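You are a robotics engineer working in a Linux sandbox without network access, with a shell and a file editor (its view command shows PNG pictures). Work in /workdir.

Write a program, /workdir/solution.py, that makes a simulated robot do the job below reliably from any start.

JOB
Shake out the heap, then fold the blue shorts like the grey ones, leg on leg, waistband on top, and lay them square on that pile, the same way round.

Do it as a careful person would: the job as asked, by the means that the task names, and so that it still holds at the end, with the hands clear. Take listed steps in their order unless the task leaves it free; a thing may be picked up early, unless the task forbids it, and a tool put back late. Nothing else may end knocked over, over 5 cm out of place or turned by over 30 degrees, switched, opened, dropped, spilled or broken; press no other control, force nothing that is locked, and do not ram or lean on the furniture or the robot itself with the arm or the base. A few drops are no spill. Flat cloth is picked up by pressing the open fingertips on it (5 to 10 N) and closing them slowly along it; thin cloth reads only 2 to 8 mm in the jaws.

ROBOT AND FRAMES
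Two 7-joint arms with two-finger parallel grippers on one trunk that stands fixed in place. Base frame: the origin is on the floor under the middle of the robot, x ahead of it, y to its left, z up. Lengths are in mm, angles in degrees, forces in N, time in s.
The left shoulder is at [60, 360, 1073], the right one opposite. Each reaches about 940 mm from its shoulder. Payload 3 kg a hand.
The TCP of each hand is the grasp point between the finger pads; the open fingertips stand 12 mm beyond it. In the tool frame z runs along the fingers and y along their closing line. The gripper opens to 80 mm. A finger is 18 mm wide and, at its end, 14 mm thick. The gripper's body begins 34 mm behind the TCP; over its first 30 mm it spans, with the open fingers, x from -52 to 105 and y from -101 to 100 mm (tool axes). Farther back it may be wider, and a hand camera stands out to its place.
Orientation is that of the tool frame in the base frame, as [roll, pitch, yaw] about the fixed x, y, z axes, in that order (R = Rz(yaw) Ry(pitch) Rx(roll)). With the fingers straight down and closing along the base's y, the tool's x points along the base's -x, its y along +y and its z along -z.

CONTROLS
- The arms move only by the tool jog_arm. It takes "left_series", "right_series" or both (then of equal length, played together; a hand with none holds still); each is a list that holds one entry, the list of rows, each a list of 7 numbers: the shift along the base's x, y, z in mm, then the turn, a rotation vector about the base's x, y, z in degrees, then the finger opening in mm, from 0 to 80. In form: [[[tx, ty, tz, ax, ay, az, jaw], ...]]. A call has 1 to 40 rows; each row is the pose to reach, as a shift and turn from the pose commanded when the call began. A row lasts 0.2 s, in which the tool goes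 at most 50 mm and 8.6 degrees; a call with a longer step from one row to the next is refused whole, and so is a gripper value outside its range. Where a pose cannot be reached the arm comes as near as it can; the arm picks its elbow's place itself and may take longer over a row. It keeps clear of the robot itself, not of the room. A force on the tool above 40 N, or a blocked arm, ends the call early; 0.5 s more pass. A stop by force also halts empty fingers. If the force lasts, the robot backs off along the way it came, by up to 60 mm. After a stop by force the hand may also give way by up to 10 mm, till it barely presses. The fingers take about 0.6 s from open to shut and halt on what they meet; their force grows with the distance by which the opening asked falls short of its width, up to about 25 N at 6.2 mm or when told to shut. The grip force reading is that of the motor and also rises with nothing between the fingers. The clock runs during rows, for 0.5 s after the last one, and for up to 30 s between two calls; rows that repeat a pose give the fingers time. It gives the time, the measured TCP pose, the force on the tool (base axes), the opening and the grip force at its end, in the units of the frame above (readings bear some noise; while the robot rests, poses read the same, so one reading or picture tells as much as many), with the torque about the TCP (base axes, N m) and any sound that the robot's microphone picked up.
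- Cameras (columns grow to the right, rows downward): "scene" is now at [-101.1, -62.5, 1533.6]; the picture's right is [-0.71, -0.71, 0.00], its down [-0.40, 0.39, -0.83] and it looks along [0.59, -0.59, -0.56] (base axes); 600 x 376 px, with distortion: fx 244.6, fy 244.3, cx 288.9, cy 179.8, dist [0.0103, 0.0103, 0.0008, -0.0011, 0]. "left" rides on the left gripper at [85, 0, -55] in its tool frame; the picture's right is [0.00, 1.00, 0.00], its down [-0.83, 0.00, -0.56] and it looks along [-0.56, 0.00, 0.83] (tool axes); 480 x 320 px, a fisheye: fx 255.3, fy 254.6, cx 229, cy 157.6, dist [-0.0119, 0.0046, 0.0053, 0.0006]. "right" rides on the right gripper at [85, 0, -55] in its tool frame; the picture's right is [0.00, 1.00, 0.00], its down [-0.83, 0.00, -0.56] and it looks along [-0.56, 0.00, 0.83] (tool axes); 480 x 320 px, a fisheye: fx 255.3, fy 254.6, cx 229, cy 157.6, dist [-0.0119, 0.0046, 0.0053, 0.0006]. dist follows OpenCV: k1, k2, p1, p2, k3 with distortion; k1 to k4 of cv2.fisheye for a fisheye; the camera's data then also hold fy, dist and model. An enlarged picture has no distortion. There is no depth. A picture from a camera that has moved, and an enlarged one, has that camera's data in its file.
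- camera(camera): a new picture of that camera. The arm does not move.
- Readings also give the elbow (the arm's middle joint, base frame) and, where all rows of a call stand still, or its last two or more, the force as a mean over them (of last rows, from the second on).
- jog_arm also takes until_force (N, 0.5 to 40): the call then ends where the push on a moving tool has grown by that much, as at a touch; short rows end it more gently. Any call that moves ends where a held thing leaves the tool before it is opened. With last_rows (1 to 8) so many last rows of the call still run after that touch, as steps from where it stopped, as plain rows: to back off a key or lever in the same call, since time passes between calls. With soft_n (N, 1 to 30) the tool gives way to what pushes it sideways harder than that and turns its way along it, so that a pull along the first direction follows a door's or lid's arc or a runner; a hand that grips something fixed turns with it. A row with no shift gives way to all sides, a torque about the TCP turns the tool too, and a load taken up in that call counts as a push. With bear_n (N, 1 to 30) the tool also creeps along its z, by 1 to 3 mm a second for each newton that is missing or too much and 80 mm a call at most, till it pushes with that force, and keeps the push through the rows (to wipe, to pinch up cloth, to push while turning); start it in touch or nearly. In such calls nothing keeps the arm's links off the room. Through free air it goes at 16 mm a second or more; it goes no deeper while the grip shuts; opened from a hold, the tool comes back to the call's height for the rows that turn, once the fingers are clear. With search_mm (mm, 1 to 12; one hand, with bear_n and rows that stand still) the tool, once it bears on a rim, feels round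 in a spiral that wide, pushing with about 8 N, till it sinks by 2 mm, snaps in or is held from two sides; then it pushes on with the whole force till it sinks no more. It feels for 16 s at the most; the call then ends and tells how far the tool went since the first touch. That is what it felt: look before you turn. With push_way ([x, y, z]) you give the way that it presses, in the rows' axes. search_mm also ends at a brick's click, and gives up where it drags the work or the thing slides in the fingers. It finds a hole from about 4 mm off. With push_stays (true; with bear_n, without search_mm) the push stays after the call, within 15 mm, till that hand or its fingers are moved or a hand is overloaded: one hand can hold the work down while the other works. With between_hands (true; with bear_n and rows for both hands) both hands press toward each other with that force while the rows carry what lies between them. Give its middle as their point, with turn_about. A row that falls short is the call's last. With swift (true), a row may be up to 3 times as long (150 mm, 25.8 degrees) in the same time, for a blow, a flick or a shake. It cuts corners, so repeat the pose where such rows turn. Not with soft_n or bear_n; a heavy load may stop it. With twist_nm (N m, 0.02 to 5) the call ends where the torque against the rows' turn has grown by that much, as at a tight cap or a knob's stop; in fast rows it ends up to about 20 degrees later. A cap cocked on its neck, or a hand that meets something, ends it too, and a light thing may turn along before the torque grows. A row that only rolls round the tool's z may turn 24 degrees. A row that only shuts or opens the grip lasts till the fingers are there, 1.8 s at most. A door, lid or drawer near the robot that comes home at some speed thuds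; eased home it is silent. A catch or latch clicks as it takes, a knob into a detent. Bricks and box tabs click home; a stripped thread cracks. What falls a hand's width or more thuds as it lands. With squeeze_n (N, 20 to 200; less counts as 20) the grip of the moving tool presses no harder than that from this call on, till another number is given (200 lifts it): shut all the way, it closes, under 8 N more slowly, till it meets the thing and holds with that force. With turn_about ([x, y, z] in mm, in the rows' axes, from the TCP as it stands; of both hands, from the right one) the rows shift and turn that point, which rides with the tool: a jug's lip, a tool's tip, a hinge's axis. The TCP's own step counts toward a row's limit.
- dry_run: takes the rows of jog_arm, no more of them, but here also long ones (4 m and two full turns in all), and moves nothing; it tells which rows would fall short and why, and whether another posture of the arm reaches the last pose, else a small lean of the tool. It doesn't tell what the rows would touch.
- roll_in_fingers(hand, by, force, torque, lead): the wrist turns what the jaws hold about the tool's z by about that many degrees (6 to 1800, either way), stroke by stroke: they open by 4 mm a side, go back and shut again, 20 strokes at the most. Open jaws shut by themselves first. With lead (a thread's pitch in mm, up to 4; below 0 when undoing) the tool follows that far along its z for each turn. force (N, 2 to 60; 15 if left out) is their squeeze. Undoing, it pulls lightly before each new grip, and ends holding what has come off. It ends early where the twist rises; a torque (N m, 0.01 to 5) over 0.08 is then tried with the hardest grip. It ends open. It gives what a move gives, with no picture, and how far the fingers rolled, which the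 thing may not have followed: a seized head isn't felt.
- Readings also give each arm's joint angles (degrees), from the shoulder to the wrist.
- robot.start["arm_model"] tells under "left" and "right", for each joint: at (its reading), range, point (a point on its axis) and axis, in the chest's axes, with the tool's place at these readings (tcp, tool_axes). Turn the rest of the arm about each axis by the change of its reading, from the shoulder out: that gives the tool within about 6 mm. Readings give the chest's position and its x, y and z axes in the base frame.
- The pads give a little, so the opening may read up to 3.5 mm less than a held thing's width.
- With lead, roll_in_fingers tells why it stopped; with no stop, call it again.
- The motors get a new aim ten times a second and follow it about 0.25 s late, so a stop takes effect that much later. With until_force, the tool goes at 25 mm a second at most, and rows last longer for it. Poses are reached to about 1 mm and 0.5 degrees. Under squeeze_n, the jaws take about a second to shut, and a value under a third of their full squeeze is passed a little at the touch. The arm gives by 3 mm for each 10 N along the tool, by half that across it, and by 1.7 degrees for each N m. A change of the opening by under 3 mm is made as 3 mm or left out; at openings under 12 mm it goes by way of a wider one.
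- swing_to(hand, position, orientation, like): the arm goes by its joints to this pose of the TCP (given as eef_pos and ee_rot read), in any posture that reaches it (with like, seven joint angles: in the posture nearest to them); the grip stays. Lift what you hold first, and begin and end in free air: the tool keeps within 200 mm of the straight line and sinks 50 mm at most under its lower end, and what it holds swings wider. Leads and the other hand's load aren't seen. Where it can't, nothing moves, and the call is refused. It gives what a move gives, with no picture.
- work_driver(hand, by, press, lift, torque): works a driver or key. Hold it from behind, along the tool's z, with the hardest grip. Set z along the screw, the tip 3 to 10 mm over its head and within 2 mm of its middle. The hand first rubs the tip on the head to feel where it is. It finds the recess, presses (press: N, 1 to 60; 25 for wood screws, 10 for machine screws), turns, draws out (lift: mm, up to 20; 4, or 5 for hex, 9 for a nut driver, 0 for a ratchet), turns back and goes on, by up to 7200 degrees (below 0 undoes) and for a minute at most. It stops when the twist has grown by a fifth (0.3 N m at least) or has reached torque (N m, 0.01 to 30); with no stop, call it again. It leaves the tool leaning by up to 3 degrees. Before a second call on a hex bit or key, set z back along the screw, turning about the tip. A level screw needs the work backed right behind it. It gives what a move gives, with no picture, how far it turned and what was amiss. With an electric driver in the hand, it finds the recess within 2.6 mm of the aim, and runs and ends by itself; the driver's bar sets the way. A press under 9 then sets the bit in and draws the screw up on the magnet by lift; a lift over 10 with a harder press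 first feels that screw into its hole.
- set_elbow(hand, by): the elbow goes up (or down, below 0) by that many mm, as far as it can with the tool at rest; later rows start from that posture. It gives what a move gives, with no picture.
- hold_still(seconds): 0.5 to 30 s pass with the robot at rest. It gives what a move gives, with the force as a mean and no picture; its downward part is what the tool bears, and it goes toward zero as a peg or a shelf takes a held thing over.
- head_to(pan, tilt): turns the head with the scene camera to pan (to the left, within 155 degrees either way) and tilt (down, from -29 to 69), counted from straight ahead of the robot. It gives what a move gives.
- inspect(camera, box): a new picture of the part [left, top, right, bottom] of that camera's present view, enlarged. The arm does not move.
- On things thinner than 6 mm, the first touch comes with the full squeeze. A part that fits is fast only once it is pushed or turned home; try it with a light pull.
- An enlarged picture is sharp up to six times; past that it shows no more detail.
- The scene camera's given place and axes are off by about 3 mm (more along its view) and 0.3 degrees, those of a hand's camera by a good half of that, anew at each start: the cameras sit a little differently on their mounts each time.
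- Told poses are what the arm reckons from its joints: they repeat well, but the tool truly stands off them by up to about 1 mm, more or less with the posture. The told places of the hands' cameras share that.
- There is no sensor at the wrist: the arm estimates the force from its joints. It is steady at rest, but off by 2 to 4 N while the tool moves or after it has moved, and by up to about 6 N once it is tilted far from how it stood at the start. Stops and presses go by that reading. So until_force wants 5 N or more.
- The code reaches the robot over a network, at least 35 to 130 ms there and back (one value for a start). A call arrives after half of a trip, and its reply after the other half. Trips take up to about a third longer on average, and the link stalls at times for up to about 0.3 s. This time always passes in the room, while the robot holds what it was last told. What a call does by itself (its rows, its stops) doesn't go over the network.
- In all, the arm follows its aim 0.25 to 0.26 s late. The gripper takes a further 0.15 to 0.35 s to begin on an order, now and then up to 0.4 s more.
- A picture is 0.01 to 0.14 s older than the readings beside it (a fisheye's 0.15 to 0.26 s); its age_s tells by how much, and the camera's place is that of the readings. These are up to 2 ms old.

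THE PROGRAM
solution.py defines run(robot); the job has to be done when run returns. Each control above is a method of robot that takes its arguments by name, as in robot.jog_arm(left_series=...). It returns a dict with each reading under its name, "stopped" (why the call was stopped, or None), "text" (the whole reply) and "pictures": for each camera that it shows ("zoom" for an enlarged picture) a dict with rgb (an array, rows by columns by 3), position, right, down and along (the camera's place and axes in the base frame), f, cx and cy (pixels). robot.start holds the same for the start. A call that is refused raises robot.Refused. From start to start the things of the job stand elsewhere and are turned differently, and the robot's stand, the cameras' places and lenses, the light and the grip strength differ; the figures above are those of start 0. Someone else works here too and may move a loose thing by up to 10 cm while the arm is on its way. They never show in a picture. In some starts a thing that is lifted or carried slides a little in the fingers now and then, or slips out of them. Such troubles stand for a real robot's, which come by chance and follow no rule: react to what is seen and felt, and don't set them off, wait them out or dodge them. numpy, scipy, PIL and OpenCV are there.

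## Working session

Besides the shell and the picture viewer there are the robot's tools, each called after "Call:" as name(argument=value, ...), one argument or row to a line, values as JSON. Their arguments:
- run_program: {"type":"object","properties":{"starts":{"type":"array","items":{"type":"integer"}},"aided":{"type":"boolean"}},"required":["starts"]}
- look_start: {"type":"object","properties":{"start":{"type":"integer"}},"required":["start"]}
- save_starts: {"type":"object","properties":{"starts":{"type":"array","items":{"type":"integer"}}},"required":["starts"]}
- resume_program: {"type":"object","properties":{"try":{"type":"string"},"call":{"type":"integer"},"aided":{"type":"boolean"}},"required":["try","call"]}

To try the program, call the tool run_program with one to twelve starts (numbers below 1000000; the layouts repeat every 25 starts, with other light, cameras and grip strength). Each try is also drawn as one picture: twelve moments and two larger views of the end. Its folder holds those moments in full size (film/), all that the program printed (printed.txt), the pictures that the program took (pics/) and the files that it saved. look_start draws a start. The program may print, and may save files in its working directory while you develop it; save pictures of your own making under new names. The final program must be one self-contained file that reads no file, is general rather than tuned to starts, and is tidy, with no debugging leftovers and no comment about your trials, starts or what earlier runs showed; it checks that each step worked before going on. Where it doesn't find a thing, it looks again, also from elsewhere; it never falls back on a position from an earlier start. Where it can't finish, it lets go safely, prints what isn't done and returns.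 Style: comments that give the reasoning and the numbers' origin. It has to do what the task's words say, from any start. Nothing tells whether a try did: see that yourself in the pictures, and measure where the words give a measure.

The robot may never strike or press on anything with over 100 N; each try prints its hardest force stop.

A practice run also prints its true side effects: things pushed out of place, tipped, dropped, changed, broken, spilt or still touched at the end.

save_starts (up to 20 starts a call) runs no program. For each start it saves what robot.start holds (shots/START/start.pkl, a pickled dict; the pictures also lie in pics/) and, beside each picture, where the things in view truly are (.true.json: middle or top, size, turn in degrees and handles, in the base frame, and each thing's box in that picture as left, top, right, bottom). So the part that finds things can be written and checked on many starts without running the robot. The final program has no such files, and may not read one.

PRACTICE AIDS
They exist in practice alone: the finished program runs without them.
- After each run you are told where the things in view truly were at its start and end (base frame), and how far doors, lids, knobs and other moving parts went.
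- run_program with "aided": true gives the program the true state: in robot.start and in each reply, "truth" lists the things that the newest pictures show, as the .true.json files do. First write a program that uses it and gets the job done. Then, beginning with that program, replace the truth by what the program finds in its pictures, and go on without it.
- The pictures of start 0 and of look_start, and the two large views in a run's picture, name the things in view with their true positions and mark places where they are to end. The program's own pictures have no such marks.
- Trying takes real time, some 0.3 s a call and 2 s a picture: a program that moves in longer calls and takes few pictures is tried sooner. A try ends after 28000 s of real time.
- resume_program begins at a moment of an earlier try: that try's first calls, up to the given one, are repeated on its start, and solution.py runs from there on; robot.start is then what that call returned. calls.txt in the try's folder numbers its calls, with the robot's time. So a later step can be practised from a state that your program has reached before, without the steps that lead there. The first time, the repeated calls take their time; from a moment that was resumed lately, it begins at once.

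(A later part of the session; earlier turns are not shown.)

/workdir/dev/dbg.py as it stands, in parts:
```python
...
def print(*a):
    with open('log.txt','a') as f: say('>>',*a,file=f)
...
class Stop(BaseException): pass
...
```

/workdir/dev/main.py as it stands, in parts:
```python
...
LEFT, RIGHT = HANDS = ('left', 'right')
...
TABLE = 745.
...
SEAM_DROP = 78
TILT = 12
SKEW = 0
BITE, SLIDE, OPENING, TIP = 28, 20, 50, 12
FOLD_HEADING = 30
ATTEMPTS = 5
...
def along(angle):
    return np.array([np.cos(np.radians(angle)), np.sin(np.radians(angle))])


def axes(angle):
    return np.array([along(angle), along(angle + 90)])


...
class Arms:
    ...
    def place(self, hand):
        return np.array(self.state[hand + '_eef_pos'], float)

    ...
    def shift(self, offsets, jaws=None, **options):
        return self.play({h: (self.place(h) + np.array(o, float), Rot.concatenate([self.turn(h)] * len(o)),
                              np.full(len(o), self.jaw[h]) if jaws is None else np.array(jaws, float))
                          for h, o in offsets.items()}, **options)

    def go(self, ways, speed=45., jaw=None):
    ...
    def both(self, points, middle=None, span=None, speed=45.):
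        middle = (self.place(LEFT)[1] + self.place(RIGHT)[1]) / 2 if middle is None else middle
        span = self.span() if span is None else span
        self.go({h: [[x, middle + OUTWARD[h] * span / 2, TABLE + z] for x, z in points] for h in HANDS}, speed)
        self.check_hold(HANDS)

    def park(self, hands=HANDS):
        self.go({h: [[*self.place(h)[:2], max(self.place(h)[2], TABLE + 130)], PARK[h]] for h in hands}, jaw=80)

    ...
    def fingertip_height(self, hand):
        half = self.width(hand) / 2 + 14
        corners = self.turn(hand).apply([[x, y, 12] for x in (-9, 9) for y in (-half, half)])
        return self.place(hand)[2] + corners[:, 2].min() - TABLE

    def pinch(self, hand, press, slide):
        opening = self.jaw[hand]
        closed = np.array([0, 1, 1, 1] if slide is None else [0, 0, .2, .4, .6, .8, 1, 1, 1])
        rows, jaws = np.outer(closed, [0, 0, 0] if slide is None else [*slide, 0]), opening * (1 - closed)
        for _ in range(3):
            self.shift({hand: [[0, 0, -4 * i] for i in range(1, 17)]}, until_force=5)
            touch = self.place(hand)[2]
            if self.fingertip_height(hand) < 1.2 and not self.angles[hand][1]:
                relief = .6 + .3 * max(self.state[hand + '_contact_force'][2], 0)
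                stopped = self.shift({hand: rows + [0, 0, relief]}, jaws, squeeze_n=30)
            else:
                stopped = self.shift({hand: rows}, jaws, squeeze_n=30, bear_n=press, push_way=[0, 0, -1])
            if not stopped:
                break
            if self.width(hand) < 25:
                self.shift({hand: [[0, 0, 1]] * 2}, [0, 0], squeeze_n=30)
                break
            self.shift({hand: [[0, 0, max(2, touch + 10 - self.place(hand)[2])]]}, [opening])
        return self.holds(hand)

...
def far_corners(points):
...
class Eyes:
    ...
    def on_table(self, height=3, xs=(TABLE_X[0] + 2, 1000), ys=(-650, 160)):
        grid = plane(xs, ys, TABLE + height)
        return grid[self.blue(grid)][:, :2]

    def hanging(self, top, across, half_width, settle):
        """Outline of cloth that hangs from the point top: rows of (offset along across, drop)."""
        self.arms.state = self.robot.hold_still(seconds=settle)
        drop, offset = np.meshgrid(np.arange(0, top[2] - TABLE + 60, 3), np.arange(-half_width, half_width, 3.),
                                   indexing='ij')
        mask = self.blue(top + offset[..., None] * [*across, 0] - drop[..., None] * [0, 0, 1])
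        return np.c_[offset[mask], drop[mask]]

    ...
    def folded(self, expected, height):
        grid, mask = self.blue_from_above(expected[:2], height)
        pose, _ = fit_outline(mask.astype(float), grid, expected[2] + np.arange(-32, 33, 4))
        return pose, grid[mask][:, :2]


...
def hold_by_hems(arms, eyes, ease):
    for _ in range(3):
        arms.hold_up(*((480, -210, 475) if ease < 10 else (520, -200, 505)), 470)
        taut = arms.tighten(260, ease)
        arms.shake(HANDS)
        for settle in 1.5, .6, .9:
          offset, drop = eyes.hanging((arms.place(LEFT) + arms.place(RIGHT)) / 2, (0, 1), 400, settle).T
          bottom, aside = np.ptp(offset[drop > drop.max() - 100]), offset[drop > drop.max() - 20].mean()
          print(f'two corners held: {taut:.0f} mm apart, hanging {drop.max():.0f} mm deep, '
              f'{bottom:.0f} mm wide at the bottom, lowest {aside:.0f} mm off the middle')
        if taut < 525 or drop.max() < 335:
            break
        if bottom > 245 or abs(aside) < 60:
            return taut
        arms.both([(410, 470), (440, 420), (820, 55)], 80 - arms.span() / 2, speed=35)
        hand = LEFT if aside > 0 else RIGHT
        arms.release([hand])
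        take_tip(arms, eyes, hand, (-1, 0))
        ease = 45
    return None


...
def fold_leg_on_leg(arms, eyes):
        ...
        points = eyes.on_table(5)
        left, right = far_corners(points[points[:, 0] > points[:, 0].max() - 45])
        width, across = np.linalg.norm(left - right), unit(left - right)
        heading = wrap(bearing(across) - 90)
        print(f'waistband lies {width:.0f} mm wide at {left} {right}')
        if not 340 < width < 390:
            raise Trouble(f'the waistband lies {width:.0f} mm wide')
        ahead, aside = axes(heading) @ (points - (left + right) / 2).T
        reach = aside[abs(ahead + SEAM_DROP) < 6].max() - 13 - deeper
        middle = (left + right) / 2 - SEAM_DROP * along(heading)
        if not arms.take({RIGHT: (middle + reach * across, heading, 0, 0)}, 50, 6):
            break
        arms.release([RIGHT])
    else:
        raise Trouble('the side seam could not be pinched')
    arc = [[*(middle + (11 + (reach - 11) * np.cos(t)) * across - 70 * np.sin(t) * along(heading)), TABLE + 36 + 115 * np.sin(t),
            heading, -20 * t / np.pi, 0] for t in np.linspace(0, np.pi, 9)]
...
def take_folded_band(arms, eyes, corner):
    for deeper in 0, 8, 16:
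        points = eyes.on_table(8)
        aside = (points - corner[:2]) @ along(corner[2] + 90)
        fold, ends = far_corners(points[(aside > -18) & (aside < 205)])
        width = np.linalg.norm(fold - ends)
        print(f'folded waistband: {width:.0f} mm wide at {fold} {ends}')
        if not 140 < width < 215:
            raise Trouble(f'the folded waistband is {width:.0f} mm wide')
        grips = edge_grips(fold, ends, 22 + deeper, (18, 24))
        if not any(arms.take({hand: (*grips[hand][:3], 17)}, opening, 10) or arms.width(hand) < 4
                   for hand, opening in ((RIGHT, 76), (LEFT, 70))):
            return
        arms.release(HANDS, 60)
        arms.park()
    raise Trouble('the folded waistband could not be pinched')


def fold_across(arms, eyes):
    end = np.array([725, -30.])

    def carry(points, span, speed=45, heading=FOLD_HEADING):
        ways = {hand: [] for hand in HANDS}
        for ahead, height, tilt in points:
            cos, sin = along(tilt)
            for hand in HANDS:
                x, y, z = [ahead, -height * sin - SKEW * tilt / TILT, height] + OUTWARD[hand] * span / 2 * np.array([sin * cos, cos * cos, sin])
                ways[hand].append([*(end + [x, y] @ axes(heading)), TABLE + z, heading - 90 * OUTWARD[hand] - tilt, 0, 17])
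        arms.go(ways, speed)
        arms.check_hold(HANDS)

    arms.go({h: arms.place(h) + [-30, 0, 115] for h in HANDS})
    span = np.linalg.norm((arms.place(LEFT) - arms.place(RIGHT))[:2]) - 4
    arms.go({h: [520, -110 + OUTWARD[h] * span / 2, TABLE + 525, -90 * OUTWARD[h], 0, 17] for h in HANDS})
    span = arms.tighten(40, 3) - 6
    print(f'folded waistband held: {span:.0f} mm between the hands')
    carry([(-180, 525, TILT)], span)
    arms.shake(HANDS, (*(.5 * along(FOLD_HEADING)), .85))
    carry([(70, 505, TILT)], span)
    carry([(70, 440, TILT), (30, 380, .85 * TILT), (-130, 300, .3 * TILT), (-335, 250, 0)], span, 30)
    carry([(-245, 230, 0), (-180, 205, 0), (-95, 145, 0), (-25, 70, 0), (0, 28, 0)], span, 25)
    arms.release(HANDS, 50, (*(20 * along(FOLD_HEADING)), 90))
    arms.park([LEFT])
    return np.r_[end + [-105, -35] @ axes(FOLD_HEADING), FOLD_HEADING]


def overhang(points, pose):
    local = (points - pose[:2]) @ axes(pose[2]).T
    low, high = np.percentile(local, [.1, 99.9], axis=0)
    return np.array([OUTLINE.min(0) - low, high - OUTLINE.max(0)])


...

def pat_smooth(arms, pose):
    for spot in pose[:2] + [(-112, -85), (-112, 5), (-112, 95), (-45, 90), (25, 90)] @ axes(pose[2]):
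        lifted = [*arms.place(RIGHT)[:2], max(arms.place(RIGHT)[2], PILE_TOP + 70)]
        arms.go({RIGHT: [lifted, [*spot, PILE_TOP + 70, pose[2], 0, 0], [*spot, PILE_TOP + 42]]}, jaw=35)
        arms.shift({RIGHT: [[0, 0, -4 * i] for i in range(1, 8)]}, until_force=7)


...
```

```bash
cd /workdir; cp dev/main.py dev/main25.py; python3 - <<'E'
s=open('dev/main.py').read()
def rep(a,b):
    global s
    assert a in s,a
    s=s.replace(a,b)
# pinch: a sliding pinch is made without the force loop
rep("[0, 0, .2, .4, .6, .8, 1, 1, 1]","[0, .2, .4, .6, .8, 1, 1, 1]")
rep("[0, 0, 0] if slide is None else [*slide, 0]","[0, 0, 0] if slide is None else [*slide, -2]")
rep("if self.fingertip_height(hand) < 1.2 and not self.angles[hand][1]:","if slide is not None or self.fingertip_height(hand) < 1.2 and not self.angles[hand][1]:")
a=s.index("        for settle in 1.5, .6, .9:"); b=s.index("        arms.both([(410, 470)")
s=s[:a]+'''        offset, drop = eyes.hanging((arms.place(LEFT) + arms.place(RIGHT)) / 2, (0, 1), 400, 1.5).T
        bottom, aside = np.ptp(offset[drop > drop.max() - 100]), offset[drop > drop.max() - 20].mean()
        print(f'two corners held: {taut:.0f} mm apart, hanging {drop.max():.0f} mm deep, '
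              f'{bottom:.0f} mm wide at the bottom, lowest {aside:.0f} mm off the middle')
        if taut < 540 or drop.max() < 340:
            break
        if bottom > 262:
            return taut
        if abs(aside) < 80:
            break
'''+s[b:]
rep("reach = aside[abs(ahead + SEAM_DROP) < 6].max() - 13 - deeper","reach = min(aside[abs(ahead + SEAM_DROP) < 6].max(), width / 2 + 33) - 15 - deeper")
rep("""        points = eyes.on_table(8)
        aside = (points - corner[:2]) @ along(corner[2] + 90)
        fold, ends = far_corners(points[(aside > -18) & (aside < 205)])
""","""        local = (eyes.on_table(8) - corner[:2]) @ axes(corner[2]).T
        fold, ends = corner[:2] + far_corners(local[(local[:, 1] > -18) & (local[:, 1] < 205)]) @ axes(corner[2])
""")
rep("""    carry([(70, 505, TILT)], span)
    carry([(70, 440, TILT), (30, 380, .85 * TILT), (-130, 300, .3 * TILT), (-335, 250, 0)], span, 30)
""","""    if LAY:
        carry([(-180, 455, TILT)], span, 30)
        carry([(-180, 520, TILT)], span, 30)
    carry([(70, 505, TILT)], span, 25 if LAY else 45)
    carry([(70, 440, TILT), (30, 380, .85 * TILT), (-130, 300, .3 * TILT), (-335, 250, 0)] if LAY < 2 else
          [(25, 445, TILT), (-25, 385, .85 * TILT), (-155, 305, .3 * TILT), (-335, 250, 0)], span, 30)
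""")
rep("SKEW = 0\n","SKEW = 0\nLAY = 0\n")
rep("def pat_smooth(",'''def measure(eyes, expected):
    pose, points = eyes.folded(expected, TABLE + 10)
    pose[:2] += np.diff(overhang(points, pose), axis=0)[0] / 2 @ axes(pose[2])
    print(f'folded shorts at {pose.round(1)}')
    print(f'edges out by {overhang(points, pose).ravel().round()}')
    return pose, (points - pose[:2]) @ axes(pose[2]).T


def spread_legs(arms, pose, local):
    left = np.percentile(local[:, 1], 99.9)
    ahead = local[local[:, 1] < left - 240, 0].max() - 28
    edge = local[abs(local[:, 0] - ahead) < 8, 1].min()
    spot = pose[:2] + [ahead, edge + 15] @ axes(pose[2])
    way = np.clip(305 - (left - edge) + 10, 15, 60)
    print(f'legs {left - edge:.0f} mm out at {ahead:.0f}, drawn by {way:.0f}')
    arms.go({RIGHT: [[*spot, TABLE + 110, pose[2] + 90, 0, 0], [*spot, TABLE + 36]]}, jaw=0)
    arms.shift({RIGHT: [[0, 0, -4 * i] for i in range(1, 9)]}, until_force=5)
    arms.shift({RIGHT: np.outer(np.r_[np.linspace(0, way, 8), way], [*along(pose[2] - 90), 0])}, bear_n=5, push_way=[0, 0, -1])
    arms.go({RIGHT: arms.place(RIGHT) + [0, 0, 60]})


def pat_smooth(''')
open('dev/main.py','w').write(s)
E
cat > dev/v26.py <<'E'
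K=[0]
def variant(k):
    K[0]=k%12; return {}
def gate(tag,m,t):
    if tag=='take_heap' and t>100: raise Stop('restart')
    if tag in('hold_by_hems','hang_and_trail') and t>190: raise Stop('slow')
def drag_onto_pile(arms,eyes,expected):
    for i in range(3):
        pose,local=measure(eyes,expected)
        if i==2 or arms.state['t']>325: break
        arms.park([RIGHT])
        take_folded_band(arms,eyes,np.r_[pose[:2]+[local[:,0].max(),np.percentile(local[local[:,0]>60,1],99.9)-184]@axes(pose[2]),pose[2]])
        expected=fold_across(arms,eyes)
    for i in range(2):
        if not 250<np.ptp(local[:,1])<298: break
        spread_legs(arms,pose,local); pose,local=measure(eyes,pose)
_fold=fold_across; N=[0]
def fold_across(arms,eyes):
    k,i=K[0],N[0]; N[0]+=1
    v=dict(TILT=[4,8,12][(k+i)%3],LAY=(k//3+2*i)%3,SKEW=[10,30][(k+k//6+i)%2]); globals().update(v); print('fold',v)
    return _fold(arms,eyes)
E
cat dev/main.py dev/dbg.py dev/v26.py > solution.py; sed -n 70,100p dev/mock.py
python3 - <<'E'
import collections
c=collections.Counter(([4,8,12][(k+i)%3],(k//3+2*i)%3,[10,30][(k+k//6+i)%2]) for k in range(12) for i in range(3)); print(sorted(c.items()))
E
```

```text
        elif 'take_folded_band' in st: P=Z([[685,-125],[685,-300],[415,-385],[415,0]])
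        elif s.p['right'][1]<-500 and 'folded' in st: P=pile+[5,5,8]
        elif 'drag_onto_pile' not in st: return out
        else: P=Z(main.OUTLINE@main.axes(loc['drag_onto_pile']['expected'][2])+loc['drag_onto_pile']['expected'][:2],755)
        return out+[(P,B)]
    def paint(s,p):
        p['rgb'][:]=(200,150,100)
        for P,c in s.polys():
            D=np.vstack([np.linspace(a,b,10) for a,b in zip(P,np.roll(P,-1,0))])
            cv2.fillPoly(p['rgb'],[np.clip(viz.project(p,D),-5000,5000).astype(np.int32)],c)
        return p
    def camera(s,camera): return s.reply(pics={camera:s.paint(s.cam(camera))})
    def inspect(s,camera,box):
        p=s.cam(camera); k=min(600/(box[2]-box[0]),480/(box[3]-box[1])); p.pop('dist');p.pop('model');p.pop('fy')
        p.update(f=p['f']*k,cx=(p['cx']-box[0])*k,cy=(p['cy']-box[1])*k,rgb=np.zeros((int((box[3]-box[1])*k),int((box[2]-box[0])*k),3),np.uint8))
        return s.reply(pics={'zoom':s.paint(p)})
def load():
    sp=importlib.util.spec_from_file_location('solution','/workdir/solution.py'); m=importlib.util.module_from_spec(sp); sp.loader.exec_module(m); return m
if __name__=='__main__':
    os.makedirs('/tmp/mock',exist_ok=True); os.chdir('/tmp/mock'); m=load()
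    for k in sys.argv[1:]: r=Mock(int(k)); m.run(r); print('total',r.t,r.n)
[((4, 0, 10), 4), ((4, 1, 10), 1), ((4, 1, 30), 3), ((4, 2, 10), 1), ((4, 2, 30), 3), ((8, 0, 10), 1), ((8, 0, 30), 3), ((8, 1, 10), 4), ((8, 2, 10), 1), ((8, 2, 30), 3), ((12, 0, 10), 2), ((12, 0, 30), 2), ((12, 1, 10), 2), ((12, 1, 30), 2), ((12, 2, 10), 2), ((12, 2, 30), 2)]
```

```bash
cd /workdir && wc -l dev/main.py dev/dbg.py dev/v26.py solution.py && cat dev/v26.py && cat dev/dbg.py && cat dev/mock.py
```

```text
  756 dev/main.py
   50 dev/dbg.py
   21 dev/v26.py
  827 solution.py
 1654 total
K=[0]
def variant(k):
    K[0]=k%12; return {}
def gate(tag,m,t):
    if tag=='take_heap' and t>100: raise Stop('restart')
    if tag in('hold_by_hems','hang_and_trail') and t>190: raise Stop('slow')
def drag_onto_pile(arms,eyes,expected):
    for i in range(3):
        pose,local=measure(eyes,expected)
        if i==2 or arms.state['t']>325: break
        arms.park([RIGHT])
        take_folded_band(arms,eyes,np.r_[pose[:2]+[local[:,0].max(),np.percentile(local[local[:,0]>60,1],99.9)-184]@axes(pose[2]),pose[2]])
        expected=fold_across(arms,eyes)
    for i in range(2):
        if not 250<np.ptp(local[:,1])<298: break
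        spread_legs(arms,pose,local); pose,local=measure(eyes,pose)
_fold=fold_across; N=[0]
def fold_across(arms,eyes):
    k,i=K[0],N[0]; N[0]+=1
    v=dict(TILT=[4,8,12][(k+i)%3],LAY=(k//3+2*i)%3,SKEW=[10,30][(k+k//6+i)%2]); globals().update(v); print('fold',v)
    return _fold(arms,eyes)

# ======== development only ========
import pickle, sys, traceback
say=print
def print(*a):
    with open('log.txt','a') as f: say('>>',*a,file=f)
STARTS=[[406.2, -61.5, 1049.9], [408.1, -45.8, 1061.4], [476.6, -90.1, 1088.6], [562.7, -110.7, 1084.5], [483.6, -37.3, 1034.5], [483.5, -41.5, 1038.7], [475.7, -94.2, 1099.5], [479.3, -76.1, 1055.6], [404.7, -69.0, 1103.1], [611.4, -23.6, 1104.3], [408.8, -42.5, 1080.4], [575.0, -26.4, 1088.9], [409.0, -35.7, 1072.2], [544.6, -108.3, 1058.4], [408.5, -35.0, 1077.1], [482.6, -53.7, 1022.6], [485.3, -21.9, 1040.3], [405.0, -66.5, 1072.8], [484.5, -17.2, 1054.9], [481.8, -59.6, 1045.1], [637.4, -12.4, 1057.3], [481.2, -61.3, 1031.3], [405.5, -64.6, 1095.6], [407.2, -52.3, 1054.6], [582.8, -116.1, 1016.2]]
class Stop(BaseException): pass
class Spy:
    def __init__(s,r): s.r=r; s.start=r.start; s.Refused=r.Refused; s.n=0; s.k=0; s.last=r.start
    def __getattr__(s,name):
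        def call(**kw):
            f=sys._getframe(1); job=[]; meth=[]
            while f and f.f_code.co_name!='run':
                n=f.f_code.co_name
                if n[0]!='<': (meth if 'self' in f.f_locals else job).append(n)
                f=f.f_back
            job=[j for j in job if j not in('carry',)]
            tag=(job[0] if job else 'run'); tag=SNAP[0] if tag=='snap' else tag; m=meth[-1] if meth else name
            gate(tag,m,s.last['t'])
            r=getattr(s.r,name)(**kw); s.k+=1
            with open('log.txt','a') as o:
                if 'left_eef_pos' in r and name not in('camera','inspect'):
                    s.last=r
                    say(s.k,r['t'],tag,meth[0] if 'pinch' not in meth and meth and 0 else ('pinch' if 'pinch' in meth else m),*[f"{h[0]}:{np.round(r[h+'_eef_pos']).astype(int).tolist()} F{np.round(r[h+'_contact_force']).astype(int).tolist()} w{r[h+'_width']}" for h in HANDS if h+'_series' in kw or name!='jog_arm'],
                        *[f"J{h[0]}{np.round(r[h+'_joint angles']).astype(int).tolist()}" for h in HANDS if abs(r[h+'_joint angles'][2])>45],(r['stopped'] or '')[15:75],file=o)
                if name in('camera','inspect'):
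                    p=r['pictures'][kw['camera'] if name=='camera' else 'zoom']; s.n+=1; nm=f"{tag}{'R' if kw['camera']=='right' else 'L' if kw['camera']=='left' else ''}".replace('_','')
                    pickle.dump((p,r.get('truth'),{k:v for k,v in s.last.items() if k not in('pictures','text')}),open(f'p_{s.n:02d}_{nm}.pkl','wb'))
                    t=[t for t in r.get('truth') or [] if t['name']=='blue shorts']
                    say(s.k,'  PIC',s.n,nm,*[(np.array(t['own_corners']).astype(int).tolist(),'neck',t['neck'],'open',t['lies_open'],'top',t['top_z']) for t in t],file=o)
            return r
        return call
SNAP=['']
def snap(eyes,name,cam=None,far=False):
    SNAP[0]=name
    if cam==LEFT: eyes.robot.inspect(camera=cam,box=[140,135,330,255])
    elif cam: eyes.robot.camera(camera=cam)
    elif name=='drag': eyes.zoom(np.array([[430,-200,745],[1000,-200,745],[430,-1000,745],[1000,-1000,745]]))
    else: eyes.zoom(np.array([[330,200,745],[900,200,745],[330,-550,745],[900,-550,745],[500,0,1050]]))
def watch(arms):
    arms.go({LEFT:[720,130,980,-98,0,32]})
_run=run
def run(robot):
    k=int(np.argmin([np.linalg.norm(np.array(robot.start['left_eef_pos'])-q) for q in STARTS]))
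    v=variant(k); globals().update(v); print('variant',k,v); spy=Spy(robot)
    try: _run(spy)
    except Stop as e: print('STOP',e)
    except Exception: print('CRASH',traceback.format_exc()); say('CRASH',traceback.format_exc()[-300:])
    say('t',spy.last['t'],[l[3:70].strip() for l in open('log.txt') if l.startswith(('>> trouble','>> STOP','>> on the pile'))])
"""Offline stand-in: checks row limits and reach, and paints a blue patch where .shape() says."""
import sys, os, pickle, copy, numpy as np, cv2, importlib.util
sys.path.insert(0,'/workdir/dev')
from scipy.spatial.transform import Rotation as Rot
import kin, viz
class Refused(Exception): pass
class Mock:
    Refused=Refused
    def __init__(s,k=0,useik=True):
        s.start=pickle.load(open(f'/workdir/shots/{k}/start.pkl','rb')); s.t=0; s.useik=useik
        s.p={h:np.array(s.start[h+'_eef_pos']) for h in kin.SH}; s.R={h:Rot.from_euler('xyz',s.start[h+'_ee_rot'],degrees=True).as_matrix() for h in kin.SH}
        s.q={h:np.array(s.start[h+'_joint angles']) for h in kin.SH}; s.w={h:80. for h in kin.SH}; s.pan,s.tilt=s.start['head pan, tilt']; s.n=0; s.hangs=0; s.pile=np.array([(619,-710,6),(633,-816,0),(604,-785,15),(687,-693,14),(626,-790,-10),(572,-700,-9)][k%6],float)
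    def reply(s,stopped=None,pics=None):
        r={'t':round(s.t,1),'stopped':stopped,'text':'','pictures':pics or {},'truth':[{'name':'blue shorts','own_corners':[[430,70,746],[430,-480,746],[750,-360,746],[750,0,746]],'neck':[450,-210,746],'lies_open':.5,'top_z':760},{'name':'folded grey shorts','centre':[660,-790,769],'yaw':-85}]}; s.n+=1
        for h in kin.SH:
            r[h+'_eef_pos']=list(s.p[h]); r[h+'_ee_rot']=list(Rot.from_matrix(s.R[h]).as_euler('xyz',degrees=True)); r[h+'_width']=max(s.w[h],5.); r[h+'_contact_force']=[0,0,0]; r[h+'_gripper_force']=0; r[h+'_joint angles']=list(s.q[h]); r[h+'_elbow']=list(kin.fk(h,s.q[h],True)[2][3])
        return r
    def jog_arm(s,left_series=None,right_series=None,until_force=None,swift=False,**kw):
        stopped=None; ser={h:x[0] for h,x in(('left',left_series),('right',right_series)) if x}
        assert len({len(x) for x in ser.values()})==1
        for h,rows in ser.items():
            assert 1<=len(rows)<=40
            pp=np.zeros(3);pr=Rot.identity(); p0,R0=s.p[h].copy(),s.R[h].copy(); bad=0
            for i,r in enumerate(rows):
                k=3 if swift else 1; rr=Rot.from_rotvec(r[3:6],degrees=True)
                assert 0<=r[6]<=80
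                if np.linalg.norm(np.array(r[:3])-pp)>50*k or np.degrees((rr*pr.inv()).magnitude())>8.6*k: raise Refused(f'{h} row {i} step {np.linalg.norm(np.array(r[:3])-pp)} {np.degrees((rr*pr.inv()).magnitude())}')
                pp=np.array(r[:3]);pr=rr; s.p[h]=p0+pp; s.R[h]=rr.as_matrix()@R0; s.w[h]=r[6]
                if s.useik and (i%3==2 or i==len(rows)-1):
                    s.q[h],e=kin.ik(h,s.p[h],s.R[h],s.q[h])
                    if e>3 and not bad: bad=1; print('  MOCK unreachable',h,s.p[h].round(),s.q[h].round(),round(e))
                if until_force and (s.p[h][2]<(793 if s.p[h][1]<-560 else 761) or (len(ser)==2 and i>len(rows)*(.2 if len(rows)<5 else .4 if len(rows)<10 else .65))): stopped='force'; break
                low=min((s.p[h]+s.R[h]@[x,y,z])[2] for x in(-52,105) for y in(-100,100) for z in(-34,-64))
                if low<(785 if s.p[h][1]<-560 else 750) and s.p[h][0]>400 and not bad: bad=1; print('  MOCK body low',h,s.p[h].round(),round(low))
        A,B=[np.vstack([np.linspace(a,b,8) for a,b in zip(P[3:],P[4:]+[s.p[h]-s.R[h][:,2]*100])]) for h in kin.SH for P in[kin.fk(h,s.q[h],True)[2]]]
        d=np.linalg.norm(A[:,None]-B,axis=-1).min()
        if d<178: print('  MOCK arms close',round(d),s.p['left'].round(),s.p['right'].round())
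        s.t+=0.2*len(rows)+0.6
        return s.reply(stopped)
    def hold_still(s,seconds): s.t+=seconds; return s.reply()
    def swing_to(s,hand,position,orientation,like):
        s.p[hand]=np.array(position,float); s.R[hand]=Rot.from_euler('xyz',orientation,degrees=True).as_matrix(); s.q[hand],e=kin.ik(hand,s.p[hand],s.R[hand],np.array(like)); print('  swing',hand,s.q[hand].round(),round(e)); return s.reply()
    def head_to(s,pan,tilt): s.pan,s.tilt=pan,tilt; s.t+=1; return s.reply()
    def set_elbow(s,hand,by): return s.reply()
    def cam(s,c):
        p=copy.deepcopy(s.start['pictures'][c])
        if c=='scene':
            R=Rot.from_euler('yz',[s.tilt,s.pan],degrees=True).as_matrix(); p.update(position=np.array([-90,-25,1513.]),along=R[:,0],right=-R[:,1],down=-R[:,2])
        else:
            R=s.R[c]; p.update(position=s.p[c]+R@[85,0,-55],right=R@[0,1,0],down=R@[-.8273,0,-.5617],along=R@[-.5617,0,.8273])
        return p
    def polys(s):
        f=sys._getframe(); st=[]; loc={}
        while f: st.append(f.f_code.co_name); loc.setdefault(f.f_code.co_name,f.f_locals); f=f.f_back
        import main
        Z=lambda P,z=748: np.c_[np.array(P,float),np.full(len(P),z)]
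        pile=Z(main.OUTLINE@main.axes(s.pile[2])+s.pile[:2],777); out=[(pile,(170,170,170))]; B=(90,130,185)
        g=s.p['right']; m=(g+s.p['left'])/2
        if 'hang_and_trail' in st: P=np.array([g+[0,-60,0],g+[0,60,0],g+[0,60,-400],g+[0,0,-(430 if g[2]<1400 else 640)],g+[0,-60,-400]])
        elif 'hanging' in st and 'fold_across' in st: P=np.array([g,s.p['left'],s.p['left']-[0,0,450],g-[0,0,450]])
        elif 'hanging' in st:
            s.hangs+=1
            P=m+np.array([[0,280,0],[0,-280,0],[0,-140,-420]]) if s.hangs<=3 else m+np.array([[0,280,0],[0,-280,0],[0,-180,-420],[0,180,-420]])
        elif 'take_heap' in st: P=Z([[540,-250],[720,-250],[720,-470],[540,-470]],790)
        elif 'hold_by_hems' in st: P=Z([[820,80],[820,-480],[540,-290]])
        elif 'take_tip' in st: P=Z([[510,-110],[650,-300],[570,-450],[480,-250]])
        elif 'take_far_corners' in st: P=Z([[720,-10],[740,-378],[410,-480],[410,80]] if loc['take_far_corners']['least_width']<300 else [[780,85],[780,-465],[410,-380],[410,0]])
        elif 'fold_leg_on_leg' in st: P=Z([[680,70],[680,-300],[415,-385],[415,140]])
        elif 'uncover_band' in st: P=Z([[685,-125],[685,-300],[415,-385],[415,-125],[650,80],[640,-120]])
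        elif 'take_folded_band' in st: P=Z([[685,-125],[685,-300],[415,-385],[415,0]])
        elif s.p['right'][1]<-500 and 'folded' in st: P=pile+[5,5,8]
        elif 'drag_onto_pile' not in st: return out
        else: P=Z(main.OUTLINE@main.axes(loc['drag_onto_pile']['expected'][2])+loc['drag_onto_pile']['expected'][:2],755)
        return out+[(P,B)]
    def paint(s,p):
        p['rgb'][:]=(200,150,100)
        for P,c in s.polys():
            D=np.vstack([np.linspace(a,b,10) for a,b in zip(P,np.roll(P,-1,0))])
            cv2.fillPoly(p['rgb'],[np.clip(viz.project(p,D),-5000,5000).astype(np.int32)],c)
        return p
    def camera(s,camera): return s.reply(pics={camera:s.paint(s.cam(camera))})
    def inspect(s,camera,box):
        p=s.cam(camera); k=min(600/(box[2]-box[0]),480/(box[3]-box[1])); p.pop('dist');p.pop('model');p.pop('fy')
        p.update(f=p['f']*k,cx=(p['cx']-box[0])*k,cy=(p['cy']-box[1])*k,rgb=np.zeros((int((box[3]-box[1])*k),int((box[2]-box[0])*k),3),np.uint8))
        return s.reply(pics={'zoom':s.paint(p)})
def load():
    sp=importlib.util.spec_from_file_location('solution','/workdir/solution.py'); m=importlib.util.module_from_spec(sp); sp.loader.exec_module(m); return m
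if __name__=='__main__':
    os.makedirs('/tmp/mock',exist_ok=True); os.chdir('/tmp/mock'); m=load()
    for k in sys.argv[1:]: r=Mock(int(k)); m.run(r); print('total',r.t,r.n)
```

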